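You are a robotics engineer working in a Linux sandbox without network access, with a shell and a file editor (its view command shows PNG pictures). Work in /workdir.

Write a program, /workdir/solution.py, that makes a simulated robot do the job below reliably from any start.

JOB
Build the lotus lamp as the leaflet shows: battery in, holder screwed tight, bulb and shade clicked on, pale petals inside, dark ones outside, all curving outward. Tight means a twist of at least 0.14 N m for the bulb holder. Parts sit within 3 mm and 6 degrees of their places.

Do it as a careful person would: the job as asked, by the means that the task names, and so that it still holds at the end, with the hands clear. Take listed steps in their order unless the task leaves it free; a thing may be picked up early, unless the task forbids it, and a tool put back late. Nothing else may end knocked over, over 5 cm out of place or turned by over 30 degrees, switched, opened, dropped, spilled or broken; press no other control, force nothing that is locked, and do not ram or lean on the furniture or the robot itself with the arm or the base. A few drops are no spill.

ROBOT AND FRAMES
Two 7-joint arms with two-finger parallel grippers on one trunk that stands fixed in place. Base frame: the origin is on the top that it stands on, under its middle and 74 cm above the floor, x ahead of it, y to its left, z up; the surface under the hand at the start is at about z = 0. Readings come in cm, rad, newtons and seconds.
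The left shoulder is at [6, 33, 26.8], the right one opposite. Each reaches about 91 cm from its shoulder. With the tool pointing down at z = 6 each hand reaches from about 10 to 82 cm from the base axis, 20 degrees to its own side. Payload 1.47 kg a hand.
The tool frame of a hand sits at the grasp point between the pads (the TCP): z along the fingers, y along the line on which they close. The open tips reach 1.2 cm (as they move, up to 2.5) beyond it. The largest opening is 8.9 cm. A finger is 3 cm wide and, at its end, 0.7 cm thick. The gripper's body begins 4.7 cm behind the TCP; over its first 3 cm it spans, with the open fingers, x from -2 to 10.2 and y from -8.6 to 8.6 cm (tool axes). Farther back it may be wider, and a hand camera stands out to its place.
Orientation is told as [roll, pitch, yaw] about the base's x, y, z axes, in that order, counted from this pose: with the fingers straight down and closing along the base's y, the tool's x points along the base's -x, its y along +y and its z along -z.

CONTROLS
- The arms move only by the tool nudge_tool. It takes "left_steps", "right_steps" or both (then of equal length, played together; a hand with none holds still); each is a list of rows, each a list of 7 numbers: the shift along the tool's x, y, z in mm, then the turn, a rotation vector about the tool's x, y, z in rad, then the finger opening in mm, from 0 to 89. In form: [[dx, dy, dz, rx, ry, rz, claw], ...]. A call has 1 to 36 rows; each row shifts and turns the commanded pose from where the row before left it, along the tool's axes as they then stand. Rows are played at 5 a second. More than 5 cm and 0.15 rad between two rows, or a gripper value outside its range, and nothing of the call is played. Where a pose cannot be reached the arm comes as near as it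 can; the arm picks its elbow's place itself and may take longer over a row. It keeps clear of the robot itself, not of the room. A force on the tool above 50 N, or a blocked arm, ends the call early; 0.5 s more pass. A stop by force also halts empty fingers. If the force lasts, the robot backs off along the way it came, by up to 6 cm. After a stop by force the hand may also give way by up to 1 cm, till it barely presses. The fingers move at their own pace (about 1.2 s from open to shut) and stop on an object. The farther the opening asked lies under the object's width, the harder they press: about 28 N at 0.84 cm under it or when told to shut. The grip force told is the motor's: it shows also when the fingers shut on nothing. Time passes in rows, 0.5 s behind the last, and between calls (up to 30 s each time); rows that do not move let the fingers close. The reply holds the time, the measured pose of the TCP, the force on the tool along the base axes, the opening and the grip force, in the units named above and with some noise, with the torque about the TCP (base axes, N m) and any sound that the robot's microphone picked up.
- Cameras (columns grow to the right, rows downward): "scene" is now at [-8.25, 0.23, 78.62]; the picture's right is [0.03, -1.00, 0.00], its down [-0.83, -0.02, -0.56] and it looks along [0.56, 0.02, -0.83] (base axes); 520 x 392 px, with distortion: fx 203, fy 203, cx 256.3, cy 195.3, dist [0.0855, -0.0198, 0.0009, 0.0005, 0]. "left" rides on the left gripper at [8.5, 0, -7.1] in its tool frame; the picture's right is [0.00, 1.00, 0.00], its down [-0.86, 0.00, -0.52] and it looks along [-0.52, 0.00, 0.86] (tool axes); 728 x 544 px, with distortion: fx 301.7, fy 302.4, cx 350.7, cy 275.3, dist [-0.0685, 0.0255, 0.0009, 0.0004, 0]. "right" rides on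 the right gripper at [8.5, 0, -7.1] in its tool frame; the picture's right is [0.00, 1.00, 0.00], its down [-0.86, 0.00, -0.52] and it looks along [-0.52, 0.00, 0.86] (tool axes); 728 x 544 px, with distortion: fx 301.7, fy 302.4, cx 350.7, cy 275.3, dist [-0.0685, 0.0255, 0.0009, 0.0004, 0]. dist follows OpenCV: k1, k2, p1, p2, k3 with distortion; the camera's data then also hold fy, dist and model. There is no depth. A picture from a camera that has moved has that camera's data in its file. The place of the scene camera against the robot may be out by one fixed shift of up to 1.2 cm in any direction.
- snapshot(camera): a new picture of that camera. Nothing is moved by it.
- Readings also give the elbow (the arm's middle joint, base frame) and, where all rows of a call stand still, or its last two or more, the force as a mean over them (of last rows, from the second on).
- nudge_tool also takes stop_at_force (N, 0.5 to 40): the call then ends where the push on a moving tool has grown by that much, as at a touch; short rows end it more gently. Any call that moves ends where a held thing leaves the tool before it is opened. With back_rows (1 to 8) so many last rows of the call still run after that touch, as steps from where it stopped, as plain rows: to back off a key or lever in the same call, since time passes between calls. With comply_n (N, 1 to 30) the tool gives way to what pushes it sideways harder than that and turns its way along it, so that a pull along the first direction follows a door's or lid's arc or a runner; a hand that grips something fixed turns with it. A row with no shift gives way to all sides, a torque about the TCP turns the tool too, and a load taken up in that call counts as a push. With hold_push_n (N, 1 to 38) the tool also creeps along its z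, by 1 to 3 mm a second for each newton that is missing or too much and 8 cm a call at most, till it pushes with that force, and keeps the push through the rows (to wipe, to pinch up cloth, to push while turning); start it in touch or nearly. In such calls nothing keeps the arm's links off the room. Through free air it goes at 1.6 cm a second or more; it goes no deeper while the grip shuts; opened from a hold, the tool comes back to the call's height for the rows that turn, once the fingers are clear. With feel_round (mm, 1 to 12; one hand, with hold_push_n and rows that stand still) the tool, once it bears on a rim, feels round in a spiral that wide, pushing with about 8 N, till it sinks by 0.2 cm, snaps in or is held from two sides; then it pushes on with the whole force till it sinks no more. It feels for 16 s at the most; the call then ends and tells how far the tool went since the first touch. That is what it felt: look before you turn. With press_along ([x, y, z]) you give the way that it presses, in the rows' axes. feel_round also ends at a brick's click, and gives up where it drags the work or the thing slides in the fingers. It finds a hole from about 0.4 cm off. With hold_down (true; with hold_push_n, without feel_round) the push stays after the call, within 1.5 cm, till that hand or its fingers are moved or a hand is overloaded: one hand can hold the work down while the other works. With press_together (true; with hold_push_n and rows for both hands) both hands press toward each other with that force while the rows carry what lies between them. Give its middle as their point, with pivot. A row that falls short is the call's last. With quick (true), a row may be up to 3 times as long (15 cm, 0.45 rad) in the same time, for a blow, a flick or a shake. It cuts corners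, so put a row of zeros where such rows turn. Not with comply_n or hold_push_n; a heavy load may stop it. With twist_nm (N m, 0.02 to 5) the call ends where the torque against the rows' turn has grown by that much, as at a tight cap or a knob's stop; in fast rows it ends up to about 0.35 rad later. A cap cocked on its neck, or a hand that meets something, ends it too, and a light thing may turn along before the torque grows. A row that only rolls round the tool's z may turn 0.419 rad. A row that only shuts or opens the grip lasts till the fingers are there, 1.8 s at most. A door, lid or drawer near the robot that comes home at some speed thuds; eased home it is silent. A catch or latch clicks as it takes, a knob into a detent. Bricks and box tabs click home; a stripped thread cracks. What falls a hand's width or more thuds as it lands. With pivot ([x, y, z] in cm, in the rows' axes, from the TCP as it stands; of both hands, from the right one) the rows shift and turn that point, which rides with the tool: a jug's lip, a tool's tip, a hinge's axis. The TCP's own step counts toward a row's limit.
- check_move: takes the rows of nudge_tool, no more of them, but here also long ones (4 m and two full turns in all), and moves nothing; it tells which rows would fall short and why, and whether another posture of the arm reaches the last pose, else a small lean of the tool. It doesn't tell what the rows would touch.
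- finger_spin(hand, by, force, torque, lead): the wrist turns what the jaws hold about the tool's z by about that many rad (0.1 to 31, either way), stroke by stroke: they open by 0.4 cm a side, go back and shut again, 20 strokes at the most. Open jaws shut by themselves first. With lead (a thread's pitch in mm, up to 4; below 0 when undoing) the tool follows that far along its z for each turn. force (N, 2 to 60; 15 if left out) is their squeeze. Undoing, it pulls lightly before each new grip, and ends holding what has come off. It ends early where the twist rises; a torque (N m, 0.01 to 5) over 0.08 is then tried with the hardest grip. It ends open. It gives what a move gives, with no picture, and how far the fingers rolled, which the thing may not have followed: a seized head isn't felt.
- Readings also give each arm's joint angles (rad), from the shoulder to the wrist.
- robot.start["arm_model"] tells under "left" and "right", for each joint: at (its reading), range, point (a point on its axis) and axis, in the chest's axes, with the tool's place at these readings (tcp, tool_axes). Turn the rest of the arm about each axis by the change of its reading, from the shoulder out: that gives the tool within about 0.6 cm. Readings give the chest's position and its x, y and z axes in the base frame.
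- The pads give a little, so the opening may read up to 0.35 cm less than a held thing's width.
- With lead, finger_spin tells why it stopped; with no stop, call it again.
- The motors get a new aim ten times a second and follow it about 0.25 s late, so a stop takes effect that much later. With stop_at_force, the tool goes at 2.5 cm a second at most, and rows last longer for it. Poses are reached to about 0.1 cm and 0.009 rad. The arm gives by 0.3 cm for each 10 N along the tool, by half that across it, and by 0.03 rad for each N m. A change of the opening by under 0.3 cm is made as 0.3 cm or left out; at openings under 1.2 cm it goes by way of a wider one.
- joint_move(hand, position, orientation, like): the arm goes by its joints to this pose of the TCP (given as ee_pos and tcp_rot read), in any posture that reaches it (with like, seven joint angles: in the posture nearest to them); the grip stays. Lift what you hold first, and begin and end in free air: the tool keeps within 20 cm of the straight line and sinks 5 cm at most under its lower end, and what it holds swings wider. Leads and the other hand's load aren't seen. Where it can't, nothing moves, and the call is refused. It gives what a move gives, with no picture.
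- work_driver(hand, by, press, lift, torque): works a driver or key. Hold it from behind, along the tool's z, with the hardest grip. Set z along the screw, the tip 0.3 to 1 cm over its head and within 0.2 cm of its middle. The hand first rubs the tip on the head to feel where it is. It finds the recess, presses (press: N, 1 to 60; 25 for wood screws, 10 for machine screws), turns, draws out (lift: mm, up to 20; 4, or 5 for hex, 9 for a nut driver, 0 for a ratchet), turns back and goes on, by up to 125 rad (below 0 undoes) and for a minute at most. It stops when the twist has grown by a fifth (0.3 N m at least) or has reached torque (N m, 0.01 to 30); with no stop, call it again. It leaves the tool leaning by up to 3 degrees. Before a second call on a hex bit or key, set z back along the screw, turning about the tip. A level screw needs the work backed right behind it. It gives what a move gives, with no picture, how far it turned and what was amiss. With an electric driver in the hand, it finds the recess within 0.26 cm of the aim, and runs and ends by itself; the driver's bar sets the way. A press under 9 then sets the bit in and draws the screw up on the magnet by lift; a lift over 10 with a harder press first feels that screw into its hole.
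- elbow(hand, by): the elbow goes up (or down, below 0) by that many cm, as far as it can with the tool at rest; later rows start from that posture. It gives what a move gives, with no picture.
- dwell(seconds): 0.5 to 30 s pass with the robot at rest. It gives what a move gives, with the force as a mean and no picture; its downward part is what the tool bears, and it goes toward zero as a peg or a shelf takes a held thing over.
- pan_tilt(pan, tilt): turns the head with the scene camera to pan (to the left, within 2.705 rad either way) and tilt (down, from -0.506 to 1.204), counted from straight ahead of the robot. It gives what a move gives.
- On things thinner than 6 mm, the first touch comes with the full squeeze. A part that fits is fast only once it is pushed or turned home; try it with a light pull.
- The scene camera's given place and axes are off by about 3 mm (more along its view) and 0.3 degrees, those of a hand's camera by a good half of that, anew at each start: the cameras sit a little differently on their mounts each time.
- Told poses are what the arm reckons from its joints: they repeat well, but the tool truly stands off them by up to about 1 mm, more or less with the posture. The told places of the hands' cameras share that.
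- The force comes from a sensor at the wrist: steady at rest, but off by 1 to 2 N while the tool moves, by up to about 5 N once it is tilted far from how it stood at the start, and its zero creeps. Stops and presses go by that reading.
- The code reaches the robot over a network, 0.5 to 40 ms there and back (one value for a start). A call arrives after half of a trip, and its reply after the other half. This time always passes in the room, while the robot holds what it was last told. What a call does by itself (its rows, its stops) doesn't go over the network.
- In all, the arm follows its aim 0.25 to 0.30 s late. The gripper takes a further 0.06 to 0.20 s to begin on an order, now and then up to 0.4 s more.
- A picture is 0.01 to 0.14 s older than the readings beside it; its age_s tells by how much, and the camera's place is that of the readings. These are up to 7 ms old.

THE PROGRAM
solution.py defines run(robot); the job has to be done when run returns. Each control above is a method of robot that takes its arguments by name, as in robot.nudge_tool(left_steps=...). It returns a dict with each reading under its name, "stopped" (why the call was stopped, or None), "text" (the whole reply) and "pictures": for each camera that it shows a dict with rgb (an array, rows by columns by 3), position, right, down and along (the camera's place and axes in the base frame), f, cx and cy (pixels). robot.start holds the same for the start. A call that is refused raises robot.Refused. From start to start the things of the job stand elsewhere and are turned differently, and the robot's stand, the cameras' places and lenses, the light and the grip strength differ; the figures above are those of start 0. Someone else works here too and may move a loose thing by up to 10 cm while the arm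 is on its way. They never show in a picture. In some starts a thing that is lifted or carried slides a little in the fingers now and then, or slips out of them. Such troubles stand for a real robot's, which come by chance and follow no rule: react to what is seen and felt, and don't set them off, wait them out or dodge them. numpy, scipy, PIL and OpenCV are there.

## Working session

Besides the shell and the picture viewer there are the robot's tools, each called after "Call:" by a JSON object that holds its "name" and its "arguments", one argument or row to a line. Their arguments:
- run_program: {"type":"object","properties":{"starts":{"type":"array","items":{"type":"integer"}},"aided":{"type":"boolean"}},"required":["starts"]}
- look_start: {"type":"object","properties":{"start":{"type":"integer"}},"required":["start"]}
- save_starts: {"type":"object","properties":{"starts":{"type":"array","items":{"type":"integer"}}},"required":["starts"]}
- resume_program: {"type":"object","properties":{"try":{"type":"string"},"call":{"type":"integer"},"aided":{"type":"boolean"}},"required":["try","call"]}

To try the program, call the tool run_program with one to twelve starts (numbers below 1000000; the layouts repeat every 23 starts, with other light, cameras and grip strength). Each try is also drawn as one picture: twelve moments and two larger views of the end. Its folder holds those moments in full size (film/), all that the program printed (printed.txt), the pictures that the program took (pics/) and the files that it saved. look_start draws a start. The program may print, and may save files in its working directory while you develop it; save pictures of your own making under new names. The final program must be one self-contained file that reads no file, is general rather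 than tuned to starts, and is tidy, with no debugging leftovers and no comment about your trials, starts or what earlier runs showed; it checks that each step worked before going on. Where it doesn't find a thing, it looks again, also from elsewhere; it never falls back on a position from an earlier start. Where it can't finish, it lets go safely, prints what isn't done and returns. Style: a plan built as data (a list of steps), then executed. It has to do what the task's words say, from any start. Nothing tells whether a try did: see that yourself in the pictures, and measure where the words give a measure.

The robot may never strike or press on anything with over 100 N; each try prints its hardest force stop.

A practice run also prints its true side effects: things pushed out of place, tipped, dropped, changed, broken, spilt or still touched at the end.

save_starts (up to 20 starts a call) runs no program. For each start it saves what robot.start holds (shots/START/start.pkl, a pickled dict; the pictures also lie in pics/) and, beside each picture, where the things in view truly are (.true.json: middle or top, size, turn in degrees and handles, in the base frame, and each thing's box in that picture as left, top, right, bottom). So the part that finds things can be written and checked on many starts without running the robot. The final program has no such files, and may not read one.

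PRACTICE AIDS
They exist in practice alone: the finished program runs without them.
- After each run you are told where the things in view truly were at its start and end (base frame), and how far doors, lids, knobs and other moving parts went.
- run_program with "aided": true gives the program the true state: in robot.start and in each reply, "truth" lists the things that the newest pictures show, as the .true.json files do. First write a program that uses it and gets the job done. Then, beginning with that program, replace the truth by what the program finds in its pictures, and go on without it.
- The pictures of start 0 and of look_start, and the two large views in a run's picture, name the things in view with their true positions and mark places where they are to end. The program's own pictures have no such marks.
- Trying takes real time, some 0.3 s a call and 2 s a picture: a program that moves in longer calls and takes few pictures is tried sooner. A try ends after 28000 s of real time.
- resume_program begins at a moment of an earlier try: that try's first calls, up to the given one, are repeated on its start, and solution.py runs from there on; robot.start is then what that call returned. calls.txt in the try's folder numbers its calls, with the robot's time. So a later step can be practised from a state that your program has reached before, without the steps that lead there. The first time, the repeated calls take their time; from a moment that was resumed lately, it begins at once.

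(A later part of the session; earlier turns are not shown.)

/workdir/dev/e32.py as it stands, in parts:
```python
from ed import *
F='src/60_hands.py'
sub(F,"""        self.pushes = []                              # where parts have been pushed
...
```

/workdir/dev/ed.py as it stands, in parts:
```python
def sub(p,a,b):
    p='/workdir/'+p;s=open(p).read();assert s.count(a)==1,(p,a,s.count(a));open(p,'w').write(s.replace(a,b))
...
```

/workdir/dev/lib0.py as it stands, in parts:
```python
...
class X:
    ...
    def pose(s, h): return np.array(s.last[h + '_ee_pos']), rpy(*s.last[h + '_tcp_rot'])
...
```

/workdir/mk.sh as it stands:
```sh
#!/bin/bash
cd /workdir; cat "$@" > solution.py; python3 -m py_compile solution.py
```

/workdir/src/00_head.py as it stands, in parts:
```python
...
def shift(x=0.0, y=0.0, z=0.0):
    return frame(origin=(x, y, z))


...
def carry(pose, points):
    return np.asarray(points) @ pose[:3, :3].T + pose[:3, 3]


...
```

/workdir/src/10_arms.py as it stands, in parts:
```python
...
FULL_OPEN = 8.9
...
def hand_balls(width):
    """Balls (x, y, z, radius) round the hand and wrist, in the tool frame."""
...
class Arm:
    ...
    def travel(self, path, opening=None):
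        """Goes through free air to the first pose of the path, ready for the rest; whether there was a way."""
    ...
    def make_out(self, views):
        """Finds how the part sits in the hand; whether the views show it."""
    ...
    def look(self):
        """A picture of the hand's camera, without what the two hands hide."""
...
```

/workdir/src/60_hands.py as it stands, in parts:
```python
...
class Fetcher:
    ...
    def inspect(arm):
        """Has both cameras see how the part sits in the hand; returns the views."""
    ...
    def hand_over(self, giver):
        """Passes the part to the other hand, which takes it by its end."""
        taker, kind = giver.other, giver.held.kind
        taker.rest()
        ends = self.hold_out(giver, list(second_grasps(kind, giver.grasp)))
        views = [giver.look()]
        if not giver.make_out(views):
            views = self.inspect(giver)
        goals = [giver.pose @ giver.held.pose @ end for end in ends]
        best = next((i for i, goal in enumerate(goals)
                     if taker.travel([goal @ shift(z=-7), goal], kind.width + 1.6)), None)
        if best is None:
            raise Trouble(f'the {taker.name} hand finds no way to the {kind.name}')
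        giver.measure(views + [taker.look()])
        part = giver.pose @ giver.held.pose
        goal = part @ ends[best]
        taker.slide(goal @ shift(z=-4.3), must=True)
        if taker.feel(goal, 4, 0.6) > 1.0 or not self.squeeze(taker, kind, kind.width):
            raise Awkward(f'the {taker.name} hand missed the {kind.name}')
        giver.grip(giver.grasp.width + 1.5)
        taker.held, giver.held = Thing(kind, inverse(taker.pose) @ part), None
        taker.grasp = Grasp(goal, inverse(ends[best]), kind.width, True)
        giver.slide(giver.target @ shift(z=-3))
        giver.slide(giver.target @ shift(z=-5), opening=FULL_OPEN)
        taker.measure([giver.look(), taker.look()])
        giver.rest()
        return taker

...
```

```bash
cd /workdir && cat src/10_arms.py
```

```text
# ---------------------------------------------------------------------------- arms

FULL_OPEN = 8.9
CAMERA = frame(np.c_[EY, unit([-0.8567, 0, -0.5156]), unit([-0.5156, 0, 0.8567])], (8.5, 0, -7.1))


def tip_reach(width):
    """How far the fingertips stand beyond the TCP at this opening."""
    return np.sqrt(5.5 ** 2 - (width / 2 - 0.9) ** 2) - 3.0


def hand_balls(width):
    """Balls (x, y, z, radius) round the hand and wrist, in the tool frame."""
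    tip, half = tip_reach(width), width / 2
    balls = [(0, 0, -7.8, 4.4), (0, 0, -12, 4.8), (0, 0, -18, 5.0), (0, 0, -24, 6.5),
             (8.7, 0, -7.6, 3.2), (5.5, 0, -11, 2.5)]
    for side in (-1, 1):
        balls += [(0, side * (half + 0.5), tip - 1.2, 1.9), (0, side * (half + 1.2), tip - 3.6, 2.0),
                  (0, side * (half + 2.3), tip - 6.0, 1.9), (0, side * 3.6, -6.8, 2.6)]
    return np.array(balls, float)


class Chain:
    """Kinematics of one arm, for many postures at a time."""

    def __init__(self, model, chest):
        self.at = np.array(model['at'])
        self.low, self.high = np.array(model['range']).T + [[0.1], [-0.1]]
        self.low[0] = 0.1                     # below this the shoulder's housing sweeps the leaflet
        self.low[3] = 0.55                    # short of the stretched elbow
        self.points = carry(chest, model['point'])
        self.axes = unit(model['axis']) @ chest[:3, :3].T
        self.tool = chest @ frame(spin(unspin(np.array(model['tool_axes']).T)), model['tcp'])
        self.cross = np.array([np.cross(np.eye(3), axis) for axis in self.axes])

    def forward(self, q):
        """Tool poses, joint points and joint axes."""
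        angle = (q - self.at)[..., None, None]
        turns = np.eye(3) + np.sin(angle) * self.cross + (1 - np.cos(angle)) * (self.cross @ self.cross)
        points, axes = np.empty((2, len(q), 7, 3))
        rot, offset = np.broadcast_to(np.eye(3), (len(q), 3, 3)), 0.0
        for i in range(7):
            points[:, i], axes[:, i] = rot @ self.points[i] + offset, rot @ self.axes[i]
            rot = rot @ turns[:, i]
            offset = points[:, i] - rot @ self.points[i]
        tools = np.tile(np.eye(4), (len(q), 1, 1))
        tools[:, :3, :3], tools[:, :3, 3] = rot @ self.tool[:3, :3], rot @ self.tool[:3, 3] + offset
        return tools, points, axes

    def solve(self, goals, seeds, rounds=36, settle=True):
        """Postures near the seeds that reach the goals, and which of them do.

        With settle the spare freedom is used to keep off the joints' ends.
        """
        q, weight = np.array(seeds, float), np.ones(np.shape(seeds))
        lowest = weight * (self.low + 0.4)
        lowest[:, 0] = np.clip(q[:, 0], self.low[0] + 0.1, lowest[:, 0])
        for k in range(rounds + 1):
            tools, points, axes = self.forward(q)
            error = np.c_[(goals[..., :3, 3] - tools[:, :3, 3]) / 25,
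                          unspin(goals[..., :3, :3] @ tools[:, :3, :3].transpose(0, 2, 1))]
            if k == rounds:
                break
            jac = np.concatenate([np.cross(axes, tools[:, None, :3, 3] - points) / 25, axes], 2)
            pull = np.zeros_like(q)
            if settle and k < rounds - 6:
                pull = 0.5 * (np.clip(q, lowest, self.high - 0.4) - q)
            weighted = jac * weight[..., None]
            rest = error - np.einsum('nij,ni->nj', jac, pull)
            normal = jac.transpose(0, 2, 1) @ weighted + 3e-4 * np.eye(6)
            step = pull + (weighted @ np.linalg.solve(normal, rest[..., None]))[..., 0]
            q += step * np.minimum(1, 0.4 / (np.abs(step).max(1, keepdims=True) + 1e-9))
            if settle:
                q[:, 6] = (q[:, 6] + np.pi) % (2 * np.pi) - np.pi
                held = np.clip(q[:, :6], self.low[:6], self.high[:6])
                weight[:, :6] = np.where(held == q[:, :6], 1.0, 0.03)
                q[:, :6] = held
        inside = ((q > self.low - 0.05) & (q < self.high + 0.05)).all(1)
        return q, inside & (np.abs(error).max(1) < 2e-3)

    def strain(self, q):
        """How awkward the postures are."""
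        near_end = np.clip(q, self.low + 0.35, self.high - 0.35) - q
        straight_wrist = np.maximum(0, 0.4 - np.abs(q[..., 5]))
        return (20 * (near_end ** 2).sum(-1) + 12 * straight_wrist ** 2 + 0.15 * q[..., 4] ** 2
                + 0.15 * q[..., 2] ** 2 + 0.15 * q[..., 1] ** 2)


class Arm:
    """One arm: its readings, its moves and what it holds."""

    SEEDS = np.array([[q1, 0.2, 0.4 - q1, 1.8, q5, q6, 0.0]
                      for q1 in (0.5, 1.4) for q5, q6 in ((0, 1.2), (1.3, 1.2), (-1.3, 1.2), (0, -0.6))]
                     + [[0.2, -0.5, -0.6, 2.8, -0.5, 0.7, 0.0], [2.6, -1.5, -1.6, 1.2, -1.0, 1.5, 0.0]])
    SLOWNESS = np.array([1, 1, 1, 1, 0.7, 0.7, 0.4])

    def __init__(self, body, name):
        self.body, self.name = body, name
        self.side = 1 if name == 'left' else -1
        start = body.robot.start
        chest = frame(np.array(start['chest axes']).T, start['chest position'])
        self.chain = Chain(start['arm_model'][name], chest)
        self.offset, self.mount = np.zeros(3), np.eye(4)      # by how much the told tool and camera are off
        self.target = self.pose
        self.opening = min(FULL_OPEN, self.width)
        self.held, self.grasp = None, None                    # the part's pose is given in the tool frame

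    def reading(self, key):
        return np.array(self.body.reply[f'{self.name}_{key}'], float)

    pose = property(lambda self: tool_pose(self.reading('ee_pos') + self.offset, *self.reading('tcp_rot')))
    joints = property(lambda self: self.reading('joint angles'))
    width = property(lambda self: float(self.reading('gripper_width')))
    force = property(lambda self: self.reading('wrist_force'))
    torque = property(lambda self: self.reading('wrist_torque'))
    grip_force = property(lambda self: float(self.reading('gripper_force')))
    holds = property(lambda self: self.width > self.opening + 0.12 and self.grip_force > 2.5)
    other = property(lambda self: self.body.arms['right' if self.name == 'left' else 'left'])

    def balls(self, q, hand=True):
        """Centres and radii of balls round the arm, and round its hand and load, in each posture."""
        tools, points, axes = self.chain.forward(q)
        shoulder, upper, elbow, wrist = (points[:, i] for i in (1, 2, 3, 4))
        back = axes[:, 4] * np.sum(axes[:, 4] * (elbow - wrist), 1, keepdims=True)
        up, inward = unit(upper - shoulder), -self.side * axes[:, 1]
        bulge = [shoulder + 6 * inward + k * up for k in (0, 3, 6, 9, 12, 15)]
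        centres = np.stack(bulge + [shoulder + 14 * up, shoulder + 20 * up]
                           + [elbow + 4 * axes[:, 3], elbow - 4 * axes[:, 3]]
                           + [wrist + back * s for s in (0.8, 0.55, 0.28, 0)], 1)
        radii = np.array([5.9] * 6 + [6.5, 7.0, 9.0, 9.0, 7.0, 6.5, 7.5, 8.0])
        local = hand_balls(max(self.width, self.opening))
        if not hand:
            local = local[2:4]
        elif self.held:
            load = self.held.points[::6]
            local = np.r_[local, np.c_[load, np.full(len(load), 0.5)]]
        placed = local[:, :3] @ tools[:, :3, :3].transpose(0, 2, 1) + tools[:, None, :3, 3]
        return np.concatenate([centres, placed], 1), np.r_[radii, local[:, 3]]

    def room(self, q, hand=True, other=True):
        """The least gap to the room, the things and the other arm, in each posture."""
        centres, radii = self.balls(q, hand)
        gap = (centres - self.body.corner).min(-1)
        gap = np.minimum(gap, self.body.obstacles.query(centres, distance_upper_bound=15)[0])
        if other:
            theirs, their_radii = self.other.balls(self.other.joints[None])
            between = np.linalg.norm(centres[:, :, None] - theirs[0], axis=-1) - their_radii
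            gap = np.minimum(gap, between.min(-1))
        return (gap - radii).min(1)

    def may_reach(self, pose):
        """A quick test that rules out the poses that are too far away."""
        return np.linalg.norm(carry(pose, -26 * EZ) - self.chain.points[1]) < 70.5

    def postures(self, goals, other=False):
        """For each goal the postures that reach it with the arm in the clear, and their costs."""
        seeds = np.r_[self.joints[None], self.SEEDS]
        q = np.tile(seeds, (len(goals), 1))
        wanted = np.repeat(np.array(goals), len(seeds), 0)
        tools, _, axes = self.chain.forward(q)
        along = np.sum(axes[:, 6] * tools[:, :3, 2], 1)
        mix = tools[:, :3, :3].transpose(0, 2, 1) @ wanted[:, :3, :3]
        q[:, 6] += along * np.arctan2(mix[:, 1, 0] - mix[:, 0, 1], mix[:, 0, 0] + mix[:, 1, 1])
        q, reached = self.chain.solve(wanted, q)
        cost = np.full(len(q), np.inf)
        if reached.any():
            room = self.room(q[reached], hand=False, other=other)
            cost[reached] = np.where(room > 1, self.chain.strain(q[reached]) + 0.3 * np.maximum(0, 3 - room), np.inf)
        return q.reshape(len(goals), -1, 7), cost.reshape(len(goals), -1)

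    def follow(self, q, poses):
        """The postures in which straight moves through the poses would leave the arm; None if it can't."""
        path, last = [q], self.chain.forward(q[None])[0][0]
        for pose in poses:
            distance, angle = apart(last, pose)
            count = int(max(distance / 3, angle / 0.15)) + 1
            for k in range(count):
                q, reached = self.chain.solve(blend(last, pose, (k + 1) / count), path[-1][None], 3, settle=False)
                if not reached[0] or np.abs(q[0] - path[-1]).max() > 0.45:
                    return None
                path.append(q[0])
            last = pose

    def clear(self, path):
        """Whether the postures keep a margin, which may shrink to what there is at the two ends."""
        room = self.room(path)
        tools = self.chain.forward(path)[0][:, :3, 3]
        need = np.full(len(path), 2.0)
        for end in (0, -1):
            need = np.minimum(need, room[end] - 0.3 + 0.15 * np.linalg.norm(tools - tools[end], axis=1))
        return (room >= need).all()

    def swing_clear(self, a, b):
        path = np.linspace(a, b, int(np.abs(b - a).max() / 0.07) + 3)
        tools = self.chain.forward(path)[0][:, :3, 3]
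        strays = np.linalg.norm(tools - np.linspace(tools[0], tools[-1], len(tools)), axis=1).max()
        return strays < 18 and tools[:, 2].min() > tools[[0, -1], 2].min() - 4.5 and self.clear(path)

    def route(self, goal):
        """Postures to swing through on the way to the goal posture."""
        start = self.joints
        if self.swing_clear(start, goal):
            return [goal]
        mids = np.array([start + share * (goal - start) for share in (0.5, 0.2, 0.8, 0, 1)])
        tools = self.chain.forward(mids)[0]
        offsets = [(0, 0, 7), (0, 0, 14), (-4, 10, 8), (-6, 22, 12), (6, 8, 10)]
        wanted = np.array([shift(x, self.side * y, z) @ tool for x, y, z in offsets for tool in tools])
        vias, reached = self.chain.solve(wanted, np.tile(mids, (len(offsets), 1)), 14, settle=False)
        rests = [[0.5, -0.3, -0.4, 2.0, 0, 1.4, q7] for q7 in (start[6], goal[6])]
        vias = np.r_[vias[reached], rests]
        vias = vias[self.room(vias) > 2]
        first = [via for via in vias if self.swing_clear(start, via)]
        last = [via for via in vias if self.swing_clear(via, goal)]
        for a, b in sorted(itertools.product(first, last), key=lambda pair: np.abs(pair[0] - pair[1]).sum())[:80]:
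            if np.array_equal(a, b):
                return [a, goal]
            if self.swing_clear(a, b):
                return [a, b, goal]
        return None

    def swing(self, q, pose=None):
        """Goes by the joints to this posture; if the robot finds no way, in shorter legs, the shortest straight."""
        pose = self.chain.forward(q[None])[0][0] if pose is None else pose
        angles = Rotation.from_matrix(pose[:3, :3] @ FINGERS_DOWN).as_euler('xyz')
        try:
            stopped = self.body.call('joint_move', hand=self.name, position=(pose[:3, 3] - self.offset).tolist(),
                                     orientation=angles.tolist(), like=q.tolist())['stopped']
        except Refusal:
            distance, angle = apart(self.pose, pose)
            if distance < 6 and angle < 0.5:
                self.slide(pose, must=True, stop_at_force=8)
            else:
                self.swing((self.joints + q) / 2)
                self.swing(q, pose)
            return
        self.target = pose
        if stopped or apart(self.pose, pose)[0] > 1:
            self.target = self.pose
            raise Trouble(f'the {self.name} arm was stopped on its way: {stopped}')

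    def way(self, goal, then=()):
        """Postures to swing through to the goal, none if the straight line will do; None if there is no way.

        The last posture also serves the straight moves that are to follow.
        """
        def serves(q):
            path = self.follow(q, then)
            return path is not None and self.room(path, hand=False, other=False).min() > 0.7

        distance, angle = apart(self.pose, goal)
        if distance < 25 and angle < 1.2:
            path = self.follow(self.joints, [goal])
            if path is not None and self.chain.strain(path[-1]) < 3 and self.clear(path) and serves(path[-1]):
                return []
        (q,), (cost,) = self.postures([goal], other=True)
        cost = cost + 0.4 * np.abs(q - self.joints) @ self.SLOWNESS
        routes = (self.route(q[i]) for i in np.argsort(cost)[:min(5, np.isfinite(cost).sum())] if serves(q[i]))
        return next(filter(None, routes), None)

    def travel(self, path, opening=None):
        """Goes through free air to the first pose of the path, ready for the rest; whether there was a way."""
        route = self.way(path[0], path[1:])
        if route is None:
            return False
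        for q in route:
            self.swing(q, path[0] if q is route[-1] else None)
        if not route or opening not in (None, self.opening):
            self.slide(path[0], opening=opening, must=True)
        return True

    def choose(self, paths, extra=0.0, tries=4, opening=None):
        """Travels to the handiest of these paths and returns its number; None if there is no way to any."""
        q, cost = self.postures([path[0] for path in paths])
        cost = (cost + 0.4 * np.abs(q - self.joints) @ self.SLOWNESS).min(1) + extra
        order = np.argsort(cost)[:min(tries, np.isfinite(cost).sum())]
        return next((i for i in order if self.travel(paths[i], opening)), None)

    def rest(self):
        """Gets out of the other arm's way."""
        if self.side * self.pose[1, 3] < 30 or self.pose[2, 3] < 24:
            self.choose([[tool_pose((40, 38 * self.side, 28), yaw=yaw)] for yaw in np.arange(0.4, 6, 0.8)], tries=8)

    def watch(self, eye, spot, azimuths=np.arange(0, 6.2, np.pi / 4)):
        """Takes a picture of the spot from the eye, clear above the fingers; None if the arm can't get there."""
        paths = [[aim(np.subtract(spot, eye), heading(azimuth), eye) @ turn(EX, -0.2) @ inverse(CAMERA)]
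                 for azimuth in azimuths]
        theirs, radii = self.other.balls(self.other.joints[None])
        ours = hand_balls(FULL_OPEN)
        paths = [path for path in paths
                 if (cdist(carry(path[0], ours[:, :3]), theirs[0]) - radii - ours[:, 3:]).min() > 0.5]
        if not paths or self.choose(paths, opening=None if self.held else FULL_OPEN) is None:
            return None
        return self.look()

    def rows(self, poses, step=4.0, turn_step=0.14):
        rows, last = [], self.target
        for pose in poses:
            distance, angle = apart(last, pose)
            count = max(1, int(np.ceil(max(distance / step, angle / turn_step))))
            line = [blend(last, pose, k / count) for k in range(count + 1)]
            for a, b in zip(line, line[1:]):
                move = inverse(a) @ b
                rows.append([*(10 * move[:3, 3]).tolist(), *unspin(move[:3, :3]).tolist(), 10 * self.opening])
            last = pose
        return rows

    def play(self, rows, **options):
        """Plays the rows and returns why they were stopped, or None."""
        for first in range(0, len(rows), 36):
            steps = {f'{self.name}_steps': rows[first:first + 36]}
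            stopped = self.body.call('nudge_tool', **steps, **options)['stopped']
            if stopped:
                self.target = self.pose
                return stopped
        return None

    def slide(self, *poses, step=4.0, turn_step=0.14, opening=None, must=False, **options):
        """Moves the tool along straight lines and returns why it was stopped, or None."""
        if opening is not None:
            self.opening = float(np.clip(opening, 0, FULL_OPEN))
        rows, self.target = self.rows(poses, step, turn_step), poses[-1]
        stopped = self.play(rows, **options)
        if apart(self.pose, self.target)[0] > 1.2:
            self.target = self.pose
        if must and (stopped or apart(self.pose, poses[-1])[0] > 1.2):
            raise Trouble(f'the {self.name} hand fell short: {stopped}')
        return stopped

    def ease(self, pose, step=1.5):
        """Moves slowly to a pose in free air, where it shows whether the robot has shifted the target under a load."""
        stopped = self.slide(pose, pose, step=step)
        distance, angle = apart(self.pose, pose)
        if distance > 0.18 or angle > 0.018:
            self.target = self.pose
        return stopped

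    def feel(self, goal, force, fine=1.5, step=0.2):
        """Moves to the goal, the last stretch slowly, and returns by how much a touch left it short."""
        start, distance = self.target, max(apart(self.target, goal)[0], 1e-6)
        near = blend(goal, start, min(1.0, fine / distance))
        rows = self.rows([near], 0.5) if distance > fine else []
        self.target = near if rows else start
        rows += self.rows([goal], step)
        self.target = goal
        if not self.play(rows, stop_at_force=force):
            return 0.0
        short = (goal - self.pose)[:3, 3] @ (goal - start)[:3, 3] / distance
        self.target = blend(goal, start, short / distance)
        return short

    def grip(self, opening):
        """Sets the fingers and returns the opening that they reach."""
        self.slide(self.target, opening=opening)
        return self.width

    def bear(self, goal, force, straight=False):
        """Goes down toward the goal until it bears on something with this force, or something clicks.

        The arm gives sideways under a load; with straight each step makes up for that.
        """
        idle, snaps = self.force[2], self.body.snaps
        if self.feel(goal, 4, 4) > 0.9 and self.force[2] - idle < 1.5:
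            self.feel(goal, 4, 4)
        start = self.pose
        for _ in range(int((start - goal)[2, 3] / 0.15 + force / 2) + 2):
            if self.force[2] - idle > force or self.body.snaps > snaps or self.pose[2, 3] < goal[2, 3] + 0.12:
                break
            stray = (start - self.pose)[:3, 3] * (0.8, 0.8, 0) * straight
            target = shift(*stray - 0.15 * EZ) @ self.target
            rows, self.target = self.rows([target, target]), target
            self.play(rows)

    def feel_round(self):
        """Presses lightly downward and feels round for a hole; whether the part sank into one."""
        stopped = self.play(self.rows([self.target] * 3), hold_push_n=8, feel_round=4,
                            press_along=(-self.pose[2, :3]).tolist())
        self.target = self.pose
        return 'it sank' in str(stopped)

    def roll_room(self):
        """By how much the wrist can still turn the tool about its z axis."""
        tools, _, axes = self.chain.forward(self.joints[None])
        return self.chain.high[6] - self.joints[6] * np.sign(axes[0, 6] @ tools[0, :3, 2])

    def check(self):
        if not self.holds:
            raise Trouble(f'the {self.held.kind.name} has slipped out of the {self.name} hand')

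    def make_out(self, views):
        """Finds how the part sits in the hand; whether the views show it."""
        self.check()
        views = [view.within(self.pose, 0.04 if view.camera == self.name else 0.12) for view in views]
        play = 0.5, 0.15
        seeds = [self.held] + [fit_in_hand(self.held, [view], play) for view in views if len(views) > 1]
        fit = foremost([fit_in_hand(seed, views, play) for seed in seeds], 0.04)
        if fit.support > 0.3:
            self.held = fit
        return fit.support > 0.3

    def measure(self, views):
        if not self.make_out(views):
            raise Trouble(f'the {self.held.kind.name} in the {self.name} hand is not to be made out')

    def steady(self, view, least):
        """Whether the hand's own view shows, with at least this support, that the part hasn't slid in the fingers."""
        self.check()
        near, far = (fit_in_hand(self.held, [view.within(self.pose, 0.04)], play) for play in ((0.1, 0.02), (0.4, 0.1)))
        slid = apart(far.pose, self.held.pose)[0] > 0.3 and far.support > near.support + 0.09
        self.held = near
        return not slid and max(near.support, far.support) > least

    def look(self):
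        """A picture of the hand's camera, without what the two hands hide."""
        view = View(self.body.robot.snapshot(camera=self.name)['pictures'][self.name], self.offset, self.mount)
        for arm in (self, self.other):
            if np.linalg.norm(arm.pose[:3, 3] - view.place) < 30:
                view.add_hand(arm.pose, arm.width, arm is self)
        view.camera = self.name
        view.balance(self.body.wood)
        return view


class Body:
    """The robot: its latest reply, its two arms, and the points and the corner of the room that they keep clear of."""

    def __init__(self, robot):
        self.robot, self.reply, self.snaps = robot, robot.start, 0
        self.obstacles, self.corner, self.wood = None, None, np.zeros((0, 3))
        self.arms = {name: Arm(self, name) for name in ('left', 'right')}

    def call(self, control, **arguments):
        try:
            self.reply = getattr(self.robot, control)(**arguments)
        except self.robot.Refused as refusal:
            raise Refusal(f'{control} was refused: {refusal}') from refusal
        self.snaps += 'snap' in str(self.reply.get('heard'))
        return self.reply
```

```bash
cd /workdir && cat src/70_plan.py && cat src/00_head.py && cat dev/ed.py
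```

```text
# ---------------------------------------------------------------------------- the plan

@dataclass(eq=False)
class Step:
    """One part to fit. Heights are counted from its seat."""
    title: str
    kind: Kind
    seat: np.ndarray          # the part's pose when it is home, in the frame of the lamp's base
    rim: float                # the height at which it meets its place
    rest: float               # the height down to which it is lowered
    finish: str               # what is then done to it
    standoff: float = 0.0     # how far outside of its place it comes down, to pass the parts that are there


PLAN = [Step('battery in', BATTERY_KIND, shift(z=2.9), 2.3, 0.6, 'drop_in'),
        Step('holder screwed tight', HOLDER_KIND, shift(z=4.05), 2.3, 0.95, 'screw'),
        Step('bulb clicked on', BULB_KIND, shift(z=7.15), 0.8, 0.1, 'click'),
        Step('shade clicked on', SHADE_KIND, shift(z=7.0), 1.0, 0.1, 'click')]
PLAN += [Step(f'{kind.name} in socket {k + 1}', kind, SOCKETS[kind.shape][k] @ shift(z=-1.78),
              1.78, 0.0, 'leave', standoff)
         for kind, standoff in ((PALE_KIND, 0.0), (DARK_KIND, 2.0)) for k in (0, 2, 4, 6, 1, 3, 5, 7)]

ATTEMPTS = 12
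TIGHT = 0.25                  # N m
PITCH = 0.2                   # of the holder's thread
LIGHT, FIRM = 3, 28           # N


class Builder:
    """Carries out the plan's steps and checks each."""

    def __init__(self, robot):
        self.body = Body(robot)
        self.bench = Bench(self.body)
        self.fetcher = Fetcher(self.bench, [Thing(step.kind, step.seat) for step in PLAN])
        self.done, self.setbacks = {}, 0              # setbacks: with the part that is in hand

    def carry_out(self, step):
        """Tries the step until it has worked; whether it has."""
        trouble, self.setbacks, self.fetcher.misses = None, 0, []
        for attempt in range(ATTEMPTS):
            try:
                if trouble:
                    self.recover(trouble, attempt)
                arm = self.fetcher.fetch(Thing(step.kind, self.bench.base @ step.seat))
                self.lower(arm, step, self.bring(arm, step))
                self.note_fitted(step, getattr(self, step.finish)(arm, step))
                return True
            except Exception as error:
                trouble = error
                print(f'{step.title}: {trouble}')
        return False

    def note_fitted(self, step, thing):
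        self.bench.loose.remove(thing)
        thing.pose = self.bench.base @ step.seat
        self.bench.fitted.append(thing)
        self.bench.update()
        self.done[step] = thing

    def stand_back(self):
        """Takes the hands back from what they are at, and returns the spots where a part was lost."""
        spots = []
        for arm in self.bench.arms:
            arm.target = arm.pose
            if arm.held and not arm.holds:
                arm.held = None
                spots.append(arm.pose[:3, 3])
        for arm in sorted(self.bench.arms, key=lambda arm: bool(arm.held)):
            if not arm.held and arm.holds:
                arm.grip(arm.width + 1.2)
            if arm.room(arm.joints[None])[0] < 1.5:
                arm.ease(arm.pose @ shift(z=-8))
        return spots

    def recover(self, trouble, attempt):
        """Gets the hands clear and finds out afresh what the trouble has put in doubt."""
        for spot in self.stand_back() + ([trouble.spot] if isinstance(trouble, Changed) else []):
            self.bench.search(spot)
        if isinstance(trouble, Missing):
            self.bench.survey(30 + 3 * (attempt % 2), 2 * (attempt % 4) - 2)
        if isinstance(trouble, Misfit):
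            self.bench.look_for_base()
        arm = self.fetcher.laden()
        self.setbacks = self.setbacks + 1 if arm else 0
        if arm and (isinstance(trouble, Awkward) or self.setbacks > 2):
            self.fetcher.put_down(arm)
            self.setbacks = 0
        elif arm and arm.grasp.by_end:
            self.fetcher.show(arm)

    def tool_over(self, arm, seat, height, standoff=0.0):
        return self.bench.base @ seat @ shift(0, standoff, height) @ inverse(arm.held.pose)

    def bring(self, arm, step):
        """Carries the part to just over its place; returns the seat, turned as suits the arm."""
        bench = self.bench
        seats = [step.seat @ turn(EZ, angle) for angle in ([0] if step.kind.is_petal else np.arange(0, 6.2, 0.5))]
        top = max([thing.points[:, 2].max() for thing in bench.fitted] + [6])
        heights = [top + 2 - step.seat[2, 3]] + [8, 5.5] * (step.standoff > 0)
        options = list(itertools.product(heights, seats))
        for least in (0.42, 0.25, 0.15):
            arm.other.rest()
            paths = [[self.tool_over(arm, seat, height, step.standoff), self.tool_over(arm, seat, 0)]
                     for height, seat in options]
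            best = arm.choose(paths, [-0.2 * height for height, _ in options])
            if best is None:
                self.fetcher.misses.append(arm)
                raise Awkward(f'the {arm.name} hand finds no way to the lamp')
            seat = options[best][1]
            near = functools.partial(self.tool_over, arm, seat, step.rim + 1.2)
            if self.look_ahead(arm, least):
                arm.slide(near(step.standoff), near(), step=2, must=True)
                if self.look_ahead(arm, least):
                    return seat
                arm.slide(near(step.standoff), paths[best][0], step=2, must=True)
            self.fetcher.show(arm)
        raise Trouble(f'the {step.kind.name} keeps sliding in the fingers')

    def look_ahead(self, arm, least):
        """Looks at the part in hand and at the lamp below; whether the part sits as it did."""
        view, before = arm.look(), self.bench.base
        steady = arm.steady(view, least)
        self.bench.follow_base(view.behind([Thing(arm.held.kind, arm.pose @ arm.held.pose)]))
        if apart(before, self.bench.base)[0] > 1.5:
            raise Trouble('the lamp has moved')
        return steady

    def lower(self, arm, step, seat):
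        """Lets the part down into its place, feeling round for it if it lands on the rim."""
        def is_in():
            arm.check()
            x, y, z = (inverse(self.bench.base @ seat) @ arm.pose @ arm.held.pose)[:3, 3]
            return z < step.rest + 0.4 and np.hypot(x, y) < 0.55

        arm.ease(self.tool_over(arm, seat, step.rim + 0.9))
        arm.slide(self.tool_over(arm, seat, step.rim + 0.5))
        arm.bear(self.tool_over(arm, seat, step.rest - 0.45), LIGHT)
        if not is_in() and not (arm.feel_round() and is_in()):
            self.lift_out(arm, step, seat, 'does not go in')

    def lift_out(self, arm, step, seat, fault):
        """Gives up this attempt, with the part in hand and clear of the lamp."""
        arm.ease(shift(z=step.rim + 1.2) @ arm.target, 0.7)
        above = self.tool_over(arm, seat, step.rim + 1.2, step.standoff)
        arm.slide(above, shift(z=9) @ above, step=2)
        raise Misfit(f'the {step.kind.name} {fault}')

    def look_back(self, arm, thing):
        """Takes the open hand back from the part, and returns its view of it."""
        arm.ease(arm.target @ shift(z=-5))
        arm.slide(shift(z=4) @ arm.target, opening=FULL_OPEN)
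        view = arm.look()
        self.bench.follow_base(view.behind([thing]))
        return view

    def touch(self, arm, step, force):
        """Presses the part with the shut fingertips, and returns how far above its seat it then is."""
        top = self.bench.base @ step.seat @ shift(z=step.kind.shape.points[:, 2].max())
        on_top = aim(-EZ, arm.pose[:3, 0], top[:3, 3]) @ shift(z=-tip_reach(0))
        arm.slide(shift(z=step.rim + 1.2) @ on_top, step=1.5, must=True)
        arm.grip(0)
        arm.bear(shift(z=-0.8) @ on_top, force, straight=force > LIGHT)
        height = arm.pose[2, 3] - on_top[2, 3]
        arm.slide(shift(z=1) @ on_top, step=0.4)
        arm.slide(shift(z=step.rim + 3) @ on_top)
        arm.grip(step.kind.width + 2)
        return height

    def hand_on(self, arm, step, height):
        """The tool's pose, turned as it is now, in the end grasp on a round part this high over its seat."""
        tips = self.bench.base @ step.seat @ shift(z=height) @ step.kind.tips
        return aim(-EZ, arm.pose[:3, 0], tips[:3, 3]) @ shift(z=-tip_reach(step.kind.width))

    def take_back(self, arm, step, thing, height, fault):
        """Takes a part that isn't fitted as it should be off its place again.

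        It returns only if a light pull shows that the part has clicked on after all.
        """
        toppled = shift(z=step.rim + step.kind.width / 2) @ turn(EY, np.pi / 2) @ shift(*-step.kind.shape.middle)
        thing.pose = self.bench.base @ step.seat @ toppled
        for _ in range(3 if height > -0.5 else 0):
            thing.pose = self.bench.base @ step.seat @ shift(z=max(height, 0))
            arm.feel(self.hand_on(arm, step, max(height, 0)), 4)
            if step.kind is HOLDER_KIND:
                self.spin(arm, -30, 3 * TIGHT)
            if not self.fetcher.squeeze(arm, step.kind, step.kind.width):
                break
            if not arm.slide(shift(z=1) @ arm.target, step=0.2, stop_at_force=5):
                self.bench.loose.remove(thing)
                arm.held = Thing(step.kind, inverse(step.kind.end_grasps()[0]))
                self.lift_out(arm, step, inverse(self.bench.base) @ self.hand_on(arm, step, 0) @ arm.held.pose, fault)
            arm.grip(step.kind.width + 2)
            if step.finish == 'click' and abs(height) < 0.4:
                self.look_back(arm, thing)
                return
        raise Changed(f'the {step.kind.name} {fault}', thing.middle)

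    def spin(self, arm, angle, torque):
        """Spins the holder on or off by about this angle; whether it was stopped by this torque."""
        reply = self.body.call('finger_spin', hand=arm.name, by=angle, force=25, torque=torque,
                               lead=10 * PITCH * np.sign(angle))
        arm.target, arm.opening = arm.pose, arm.width
        return 'torque asked' in str(reply['stopped'])

    def tighten(self, arm, stroke=2.4):
        """Turns the holder on by one stroke, the last of it in small steps; whether the wrist then feels it tight."""
        arm.slide(arm.target @ turn(EZ, min(0, arm.roll_room() - stroke - 0.6)), turn_step=0.3, must=True)
        if not self.fetcher.squeeze(arm, HOLDER_KIND, HOLDER_KIND.width):
            arm.grip(7)
            return False
        idle = arm.torque[2]
        arm.slide(arm.target @ turn(EZ, stroke) @ shift(z=PITCH * stroke / (2 * np.pi)), turn_step=0.1, twist_nm=0.1)
        for _ in range(12):
            if 0.06 < abs(arm.torque[2] - idle) < TIGHT:
                arm.slide(arm.target @ turn(EZ, 0.05))
        tight = abs(arm.torque[2] - idle) >= TIGHT
        arm.grip(7)
        return tight

    def drop_in(self, arm, step):
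        thing = self.bench.release(arm)
        self.look_back(arm, thing)
        height = self.touch(arm, step, LIGHT)
        if abs(height) > 0.3:
            self.take_back(arm, step, thing, height, 'is not at its height')
        return thing

    def screw(self, arm, step):
        thing = self.bench.release(arm)
        arm.grip(7)
        arm.ease(self.hand_on(arm, step, step.rest - 0.1))
        tight = self.spin(arm, 15.5, TIGHT) or any(self.tighten(arm) for _ in range(5))
        self.look_back(arm, thing)
        height = self.touch(arm, step, LIGHT)
        if abs(height) > 0.3 or not tight:
            self.take_back(arm, step, thing, height, 'does not come tight at its height')
        return thing

    def click(self, arm, step):
        thing, snaps = self.bench.release(arm), self.body.snaps
        self.look_back(arm, thing)
        for _ in range(3):
            height = self.touch(arm, step, FIRM)
            if self.body.snaps > snaps:
                return thing
            if abs(height) > 0.4:
                break
        self.take_back(arm, step, thing, height, 'does not click')
        return thing

    def leave(self, arm, step):
        thing = self.bench.release(arm)
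        if not self.in_place(step, [self.look_back(arm, thing)]):
            raise Changed(f'the {step.kind.name} does not stand in its socket', thing.middle)
        return thing

    def in_place(self, step, views):
        home = Thing(step.kind, self.bench.base @ step.seat)
        seen = settle(home, views, (10, 6, 4, 2, 2), (0.2, 0.05))
        return seen.support > 0.25 and filled(seen, views)[1] > 0.5 and np.linalg.norm(seen.middle - home.middle) < 0.8

    def build(self):
        self.bench.locate()
        self.bench.survey()
        for step in PLAN:
            if not self.carry_out(step):
                return

    def stand_down(self):
        """Leaves the hands empty and clear of the lamp."""
        for _ in range(3 * (self.bench.base is not None)):
            try:
                self.stand_back()
                if self.fetcher.laden():
                    self.fetcher.put_down(self.fetcher.laden())
                for arm in self.bench.arms:
                    arm.rest()
                return
            except Trouble as trouble:
                print(f'standing down: {trouble}')


def run(robot):
    builder = Builder(robot)
    try:
        builder.build()
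    except Trouble as trouble:
        print(trouble)
    builder.stand_down()
    left = [step.title for step in PLAN if step not in builder.done]
    print(f'Not done: {", ".join(left)}.' if left else 'The lamp is built.')
"""Builds the lotus lamp with two arms, from parts that lie scattered over the board.

Lengths are in cm, angles in rad, and a pose is a 4 x 4 matrix in the base frame.
"""
import copy
import functools
import itertools
from dataclasses import dataclass

import cv2
import numpy as np
from scipy import ndimage
from scipy.spatial import cKDTree
from scipy.spatial.distance import cdist
from scipy.spatial.transform import Rotation

cv2.setNumThreads(1)

# ---------------------------------------------------------------------------- geometry

EX, EY, EZ = np.eye(3)
FINGERS_DOWN = np.diag([-1.0, 1.0, -1.0])


class Trouble(Exception):
    """An attempt failed; the step may be tried afresh."""


class Changed(Trouble):
    """Things near a spot are not as they were believed to be."""

    def __init__(self, message, spot):
        super().__init__(message)
        self.spot = spot


class Refusal(Trouble):
    """The robot has refused a call."""


class Awkward(Trouble):
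    """A part is held in a way that is of no use."""


class Misfit(Trouble):
    """A part doesn't go into its place."""


class Missing(Trouble):
    """None of the known parts will do."""


def unit(v):
    v = np.asarray(v, float)
    return v / np.maximum(np.linalg.norm(v, axis=-1, keepdims=True), 1e-9)


def spin(vector):
    return Rotation.from_rotvec(vector).as_matrix()


def unspin(matrix):
    return Rotation.from_matrix(matrix).as_rotvec()


def frame(axes=np.eye(3), origin=(0, 0, 0)):
    pose = np.eye(4)
    pose[:3, :3], pose[:3, 3] = axes, origin
    return pose


def shift(x=0.0, y=0.0, z=0.0):
    return frame(origin=(x, y, z))


def turn(axis, angle):
    return frame(spin(np.asarray(axis, float) * angle))


def inverse(pose):
    return frame(pose[:3, :3].T, -pose[:3, :3].T @ pose[:3, 3])


def carry(pose, points):
    return np.asarray(points) @ pose[:3, :3].T + pose[:3, 3]


def aim(z, x, origin=(0, 0, 0)):
    """The pose with this z axis whose x axis lies nearest to x."""
    z = unit(z)
    y = unit(np.cross(z, x))
    return frame(np.c_[np.cross(y, z), y, z], origin)


def yaw_of(pose):
    return np.arctan2(pose[1, 0], pose[0, 0])


def heading(angle):
    return np.array([np.cos(angle), np.sin(angle), 0.0])


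def tool_pose(origin, roll=0.0, pitch=0.0, yaw=0.0):
    return frame(Rotation.from_euler('xyz', [roll, pitch, yaw]).as_matrix() @ FINGERS_DOWN, origin)


def apart(a, b):
    """Distance and angle between two poses."""
    return np.linalg.norm(a[:3, 3] - b[:3, 3]), np.linalg.norm(unspin(a[:3, :3].T @ b[:3, :3]))


def blend(a, b, share):
    axes = a[:3, :3] @ spin(share * unspin(a[:3, :3].T @ b[:3, :3]))
    return frame(axes, a[:3, 3] + share * (b[:3, 3] - a[:3, 3]))


def sub(p,a,b):
    p='/workdir/'+p;s=open(p).read();assert s.count(a)==1,(p,a,s.count(a));open(p,'w').write(s.replace(a,b))
def between(p,a,b,new):
    p='/workdir/'+p;s=open(p).read();i=s.index(a);j=s.index(b,i+1) if b else len(s);open(p,'w').write(s[:i]+new+s[j:])
```

```bash
cd /workdir/dev && cat > e36.py <<'EOF'
from ed import *
sub('src/60_hands.py', """        views = [giver.look()]
        if not giver.make_out(views):
            views = self.inspect(giver)
        goals = [giver.pose @ giver.held.pose @ end for end in ends]
        best = next((i for i, goal in enumerate(goals)
                     if taker.travel([goal @ shift(z=-7), goal], kind.width + 1.6)), None)
""", """        views, believed = [giver.look()], giver.held
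        if not giver.make_out(views) or giver.held.support < 0.5:
            giver.held = believed
            views = self.inspect(giver)
        goals = [giver.pose @ giver.held.pose @ end for end in ends]
        best = next((i for i, goal in enumerate(goals) if taker.hand_fits(goal @ shift(z=-7))
                     and taker.travel([goal @ shift(z=-7), goal], kind.width + 1.6)), None)
""")
sub('src/10_arms.py', """    def may_reach(self, pose):
""", """    def hand_fits(self, pose):
        \"\"\"Whether the open hand would be clear of the things in this pose.\"\"\"
        balls = hand_balls(FULL_OPEN)
        return (self.body.obstacles.query(carry(pose, balls[:, :3]))[0] > balls[:, 3]).all()

    def may_reach(self, pose):
""")
EOF
python3 e36.py && cat t_plan.py && cat runs23.txt && cat ../src/50_bench.py
```

```text
import glob,pickle,sys,time
exec(open('/workdir/dev/off.py').read());exec(open('/workdir/dev/fake.py').read().replace('from off import *','').split("if __name__")[0])
KD={k.name:k for k in KINDS}
def layout(r): 
    b,f=pk(f'/workdir/runs/{r}/found.pk');return b,[Thing(KD[n],T,s) for n,T,s in f]
LB=[]
print_upright=lambda *a:LB.pop() if LB else .1
settle=lambda t,*a,**k:Thing(t.kind,t.pose,.8);fit_in_hand=settle;filled=lambda *a:(1,.9)
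Bench.follow_base=lambda s,v:True;Bench.surprising=lambda *a:False;Bench.before=lambda s,v,t:v;View.behind=lambda s,t:s;View.balance=lambda s,b:None
def _stock(s,*a): s.fresh=s.surveyed=True;s.update()
Bench.take_stock=_stock;Arm.feel_round=lambda s:True
Arm.holds=property(lambda s:s.held is not None)
def _sq(arm,kind,width): arm.grip(width);return True
Fetcher.squeeze=staticmethod(_sq)
def _spin(s,**k): s.r=dict(s.r,stopped='torque asked');s.t+=80;return s.r
Fake.finger_spin=_spin
_t=Builder.touch
def _touch(s,*a): _t(s,*a);s.body.snaps+=1;return 0
Builder.touch=_touch
_p=Fetcher.pick
def _pick(s,arm,thing,g,path):
    print(f'   pick {arm.name[0]} {thing.kind.name} {thing.middle.round(0)} w{g.width:.1f}/{g.opening:.1f} at {inverse(g.hold)[:3,3].round(1)} tilt {np.arccos(-g.pose[2,2]):.2f} m{g.merit:.2f} t{s.bench.body.robot.t:.0f} cpu{time.process_time():.0f}') if V else 0
    G.append(g.merit);return _p(s,arm,thing,g,path)
Fetcher.pick=_pick
_d=Fetcher.push
def _drag(s,thing):
    got={}
    def search(spot): got['spot']=2*spot-thing.middle
    s.bench.search=search;r=_d(s,thing);del s.bench.search
    print('   drag',thing.kind.name,thing.middle,r,r and got['spot']-thing.middle)
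    if r:
        across=thing.pose[:3,0];level=spin(np.cross(across,unit(across*(1,1,0)))*thing.kind.is_petal)
        thing.pose=frame(level,got['spot'])@shift(*-thing.middle)@thing.pose;thing.pose[2,3]-=(thing.points[:,2]-s.bench.floor(thing.points)).min();s.bench.update()
    return r
Fetcher.push=_drag
V='v' in sys.argv
for r in sys.argv[1:]:
    if r=='v':continue
    LB[:]=[-.1,0,0,0];G=[];c0=time.process_time();n=int(r.split('start')[1]);f=Fake(n%23,False);B=Builder(f);B.bench.base,B.bench.loose=layout(r);B.bench.board=B.bench.base;B.bench.take_stock()
    for st in PLAN:
        if not B.carry_out(st):break
    B.stand_down();print(r,len(B.done),'t',round(f.t),'calls',f.calls,'cpu',round(time.process_time()-c0),'picks',len(G),'worst merits',np.sort(G)[:4])
046_start460 040_start116 040_start117 045_start233 040_start119 045_start235 040_start121 046_start467 046_start468 040_start124 040_start125 040_start126
046_start472 044_start1002 040_start129 045_start245 046_start476 046_start477 046_start478 045_start249 040_start135 046_start481 046_start482
# ---------------------------------------------------------------------------- what is on the table

class Bench:
    """What is known of the table: the lamp's base, the loose parts and the parts that are fitted."""

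    def __init__(self, body):
        self.body, self.arms = body, list(body.arms.values())
        self.board, self.base, self.loose, self.fitted = None, None, [], []
        self.surveyed, self.fresh = False, False      # fresh: nothing was touched since the last stock was taken

    def arm_for(self, spot):
        return self.body.arms['left' if spot[1] > 0 else 'right']

    def floor(self, points):
        """The height of the board or the table under the points."""
        return floor_height(carry(inverse(self.board), points))

    def from_lamp(self, thing):
        return np.linalg.norm((thing.middle - self.base[:3, 3])[:2])

    def beside(self, thing, gap):
        """The loose parts that come nearer to the thing than this."""
        return [other for other in self.loose
                if other is not thing and np.linalg.norm(other.middle - thing.middle) < 14 + gap
                and cKDTree(thing.points).query(other.points)[0].min() < gap]

    def teeters(self, thing):
        """Whether the thing hangs so far over the table's edge, with so little on it, that a nudge may drop it."""
        return (np.mean(self.floor(thing.points) < 0) > 0.12
                and sum(overlap(thing, other)[0] for other in covering(thing, self.loose)) < 0.2)

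    def ahead_of(self, things):
        """The loose parts to take before these: those that lie on them, or that they might nudge off the table."""
        found, queue = [], list(things)
        for thing in queue:
            if self.teeters(thing):
                continue
            others = covering(thing, self.loose) + list(filter(self.teeters, self.beside(thing, 1)))
            others = [other for other in dict.fromkeys(others) if other not in found]
            found += others
            queue += others
        return found

    def fixtures(self):
        return np.r_[carry(self.board, FIXTURES), carry(self.base, BASE_POINTS)]

    def solids(self, without=None):
        """Points on all that stands or lies on the table."""
        things = [thing.points for thing in self.loose + self.fitted if thing is not without]
        return np.concatenate([self.fixtures()] + things)

    def update(self):
        """Tells the arms what to keep clear of."""
        blanket = lattice((28, 66, 20), (-48, 48, 49), (3.5, 0, 1))
        if not self.surveyed:
            blanket[np.abs(blanket[:, 1] - self.board[1, 3]) > 17, 2] = 13
        self.body.obstacles = cKDTree(np.r_[self.solids(), blanket])
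        self.body.corner = carry(self.board, ROOM_CORNER)
        self.body.wood = carry(self.board, BOARD)

    def keep_high(self):
        """Keeps the arms high up and their elbows in, while nothing is known of the room."""
        self.body.obstacles = cKDTree(lattice((10, 66, 29), (-48, 48, 49), (16, 0, 1)))
        self.body.corner = np.array([-16, -54, 1.0])

    def locate(self):
        """Finds the lamp's base and, by looking at it, how each hand camera sits and how it renders colours."""
        pictures = self.body.robot.start['pictures']
        base = find_base([View(pictures[arm.name]) for arm in self.arms])
        for y in (8, -8, 22, -22):
            if base is None:
                self.keep_high()
                arm = self.arm_for((0, y))
                view = arm.watch((45, y, 40), (45, y, 0))
                base = view and find_base([view])
        if base is None:
            raise Trouble("the lamp's base is not to be seen")
        self.board = self.base = base
        self.update()
        bases, top = [], carry(self.base, SOCKET_TOP * EZ)
        for arm in self.arms:
            arm.other.rest()
            views = [arm.watch(top + 20 * EZ - 5 * heading(angle), top, [angle + np.pi / 2])
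                     for angle in arm.side * np.array([1.6, np.pi, -1.6])]
            base, arm.mount = calibrate(self.base, [view for view in views if view])
            bases.append(base)
        self.board = self.base = blend(*bases, 0.5)
        for arm, base in zip(self.arms, bases):
            arm.offset = (self.base - base)[:3, 3]
            arm.target = shift(*arm.offset) @ arm.target

    def follow_base(self, view):
        """Corrects the place of the lamp's base, which slides when it is pushed; whether the view bears it out."""
        def moved(base):
            return [Thing(thing.kind, base @ inverse(self.base) @ thing.pose) for thing in self.fitted]

        def fit(base):
            clear = view.behind(moved(base))
            return fit_base(base, [clear], 0.2) if len(RIMS.edges(clear, RIMS, base)[0]) > 30 else (base, 0.0)

        base, support = fit(self.base)
        found = find_base([view], yaw_of(self.base)) if support < 0.6 else None
        if found is not None:
            far, clearer = fit(found)
            base, support = (far, clearer) if clearer > max(support + 0.1, 0.52) else (base, support)
        if support > 0.45:
            for thing, there in zip(self.fitted, moved(base)):
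                thing.pose = there.pose
            self.base = base
            self.update()
        return support > 0.45

    def look_for_base(self):
        """Has an empty hand look at the lamp's base, from one side after another, until it is made out."""
        arm = next(arm for arm in self.arms[::-1] if not arm.held)
        top = carry(self.base, SOCKET_TOP * EZ)
        arm.other.rest()
        for x, y, z in ((0, 0, 26), (10, 12, 19), (-6, 15, 19)):
            view = arm.watch(top + (x, y * arm.side, z), top)
            if view and self.follow_base(view):
                return

    def take_stock(self, views, centre, span, margin):
        """Notes the loose parts that the views show within the span about the centre.

        Those that were known near the rim of that field, or outside of it, are kept.
        """
        def inside(thing):
            return (np.abs(thing.middle[:2] - centre) < np.subtract(span, margin)).all()

        def merged(found):
            return found + [thing for thing in self.loose
                            if not inside(thing) and not any(alike(thing, other) for other in found)]

        def lacking(found):
            there = merged(found) + self.fitted + [arm.held for arm in self.arms if arm.held]
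            return [kind for kind in KINDS if sum(thing.kind is kind for thing in there) < kind.count]

        self.loose = merged(detect([view for view in views if view], self.board, (centre - span, centre + span),
                                   lacking, self.fitted, [thing for thing in self.loose if inside(thing)]))
        self.fresh = self.surveyed = True
        self.update()

    def survey(self, height=30, aside=0):
        """Looks over the whole board and its surroundings, from above."""
        views = []
        for arm in self.arms[::-1]:
            arm.other.rest()
            rows = ((-7, (9, 25, 39)), (3, (33, 17, 0)), (13, (9, 25, 39)))
            for x, y in [(x, y + aside) for x, columns in rows for y in columns if y or arm.side < 0]:
                eye, spot = carry(self.board, [(x, arm.side * y, height), (1.3 * x - 1, arm.side * y, 0)])
                views.append(arm.watch(eye, spot, (-2.2, -np.pi / 2, -0.9)))
        self.take_stock(views, self.board[:2, 3] + (-1, 0), np.array([26, 55 + aside]), 0)

    def search(self, spot):
        """Looks afresh at the surroundings of the spot."""
        arm = self.arm_for(spot)
        arm = arm.other if arm.held else arm
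        arm.other.rest()
        middle = np.r_[np.clip(spot[:2] - self.board[:2, 3], (-8, -42), (12, 42)) + self.board[:2, 3], 0]
        views = [arm.watch(middle + (x, y, 31), (spot[0] + x / 2, spot[1] + y / 2, 0))
                 for x, y in ((-5, -7), (5, -7), (5, 7), (-5, 7))]
        self.take_stock(views, spot[:2], np.array([19, 19]), 8)

    def release(self, arm):
        """Opens the hand a little and returns the part, which is then loose."""
        thing = Thing(arm.held.kind, arm.pose @ arm.held.pose)
        self.loose.append(thing)
        self.fresh, arm.held = False, None
        arm.grip(arm.width + 1.2)
        self.update()
        return thing

    def before(self, view, thing):
        """The view without the tall parts that stand before the thing."""
        top, distance = thing.points[:, 2].max(), np.linalg.norm(thing.middle - view.place)
        return view.behind([other for other in self.loose + self.fitted if other is not thing
                            and other.points[:, 2].max() > top + 1
                            and np.linalg.norm(other.points - view.place, axis=1).min() < distance - 1])

    def surprising(self, view, spot):
        """Whether the view shows a petal near the spot that isn't known to be there."""
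        ground = spot + lattice((-7, 7, 29), (-7, 7, 29), (0, 0, 1))
        local = carry(inverse(self.board), ground)
        pixels = view.project(ground)
        purple = (view.colours(pixels)[:, 0] > 0.35) & (sample(view.behind(self.loose + self.fitted).free, pixels) > 0)
        purple &= (np.abs(local[:, 1]) < 51) & ((local[:, 0] > -16) | (np.abs(local[:, 1]) > 27))
        return ndimage.binary_erosion(purple.reshape(29, 29), np.ones((3, 3))).sum() > 3
```

```bash
cd /workdir && ./mk.sh src/*.py dev/devlib.py dev/log.py && cd dev && sed 's/^V=.v. in sys.argv/HF=[];_hf=Arm.hand_fits\ndef _h(s,p):\n    r=_hf(s,p);HF.append(r);return r\nArm.hand_fits=_h\nV=False/; s/print(r,len(B.done)/print(r,"fits",sum(HF),len(HF),len(B.done)/' t_plan.py > t_plan2.py && (timeout 500 python3 t_plan2.py 046_start460 040_start117 045_start233 046_start467 > /tmp/a.txt 2>&1 & timeout 500 python3 t_plan2.py 040_start125 046_start476 046_start478 046_start482 > /tmp/b.txt 2>&1; wait); cat /tmp/a.txt /tmp/b.txt
```

```text
046_start460 fits 18 18 20 t 988 calls 585 cpu 49 picks 21 worst merits [1.   1.09 1.13 1.41]
   drag pale petal [ 28.4  -28.43   1.06] True [2.17 1.25 0.  ]
040_start117 fits 36 36 20 t 976 calls 590 cpu 36 picks 21 worst merits [0.81 1.18 1.37 1.5 ]
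   drag dark petal [38.79 22.6   2.42] True [ 0.  -2.5  0. ]
045_start233 fits 55 55 20 t 1028 calls 620 cpu 57 picks 22 worst merits [1.25 1.31 1.49 1.53]
   drag pale petal [ 42.27 -35.93   1.92] True [ 2.17 -1.25  0.  ]
046_start467 fits 71 71 20 t 985 calls 578 cpu 49 picks 21 worst merits [0.61 1.01 1.02 1.39]
   drag pale petal [ 27.46 -25.28   0.68] True [2.5 0.  0. ]
040_start125 fits 19 19 20 t 1067 calls 641 cpu 44 picks 23 worst merits [0.67 1.32 1.47 1.53]
046_start476 fits 38 38 20 t 1006 calls 613 cpu 49 picks 22 worst merits [0.35 0.54 0.69 0.9 ]
bulb clicked on: there is no place to put the bulb down
bulb clicked on: the bulb is not held so that it can be passed on
bulb clicked on: no bulb can be grasped
bulb clicked on: no bulb can be grasped
bulb clicked on: no bulb can be grasped
bulb clicked on: no bulb can be grasped
bulb clicked on: no bulb can be grasped
bulb clicked on: no bulb can be grasped
bulb clicked on: no bulb can be grasped
bulb clicked on: no bulb can be grasped
bulb clicked on: no bulb can be grasped
bulb clicked on: no bulb can be grasped
046_start478 fits 39 39 2 t 1942 calls 1123 cpu 269 picks 53 worst merits [1.59 1.89 1.89 1.89]
   drag dark petal [47.28 45.98  0.76] True [4.33 2.5  0.  ]
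046_start482 fits 58 58 20 t 999 calls 601 cpu 48 picks 21 worst merits [0.62 0.72 1.1  1.38]
```

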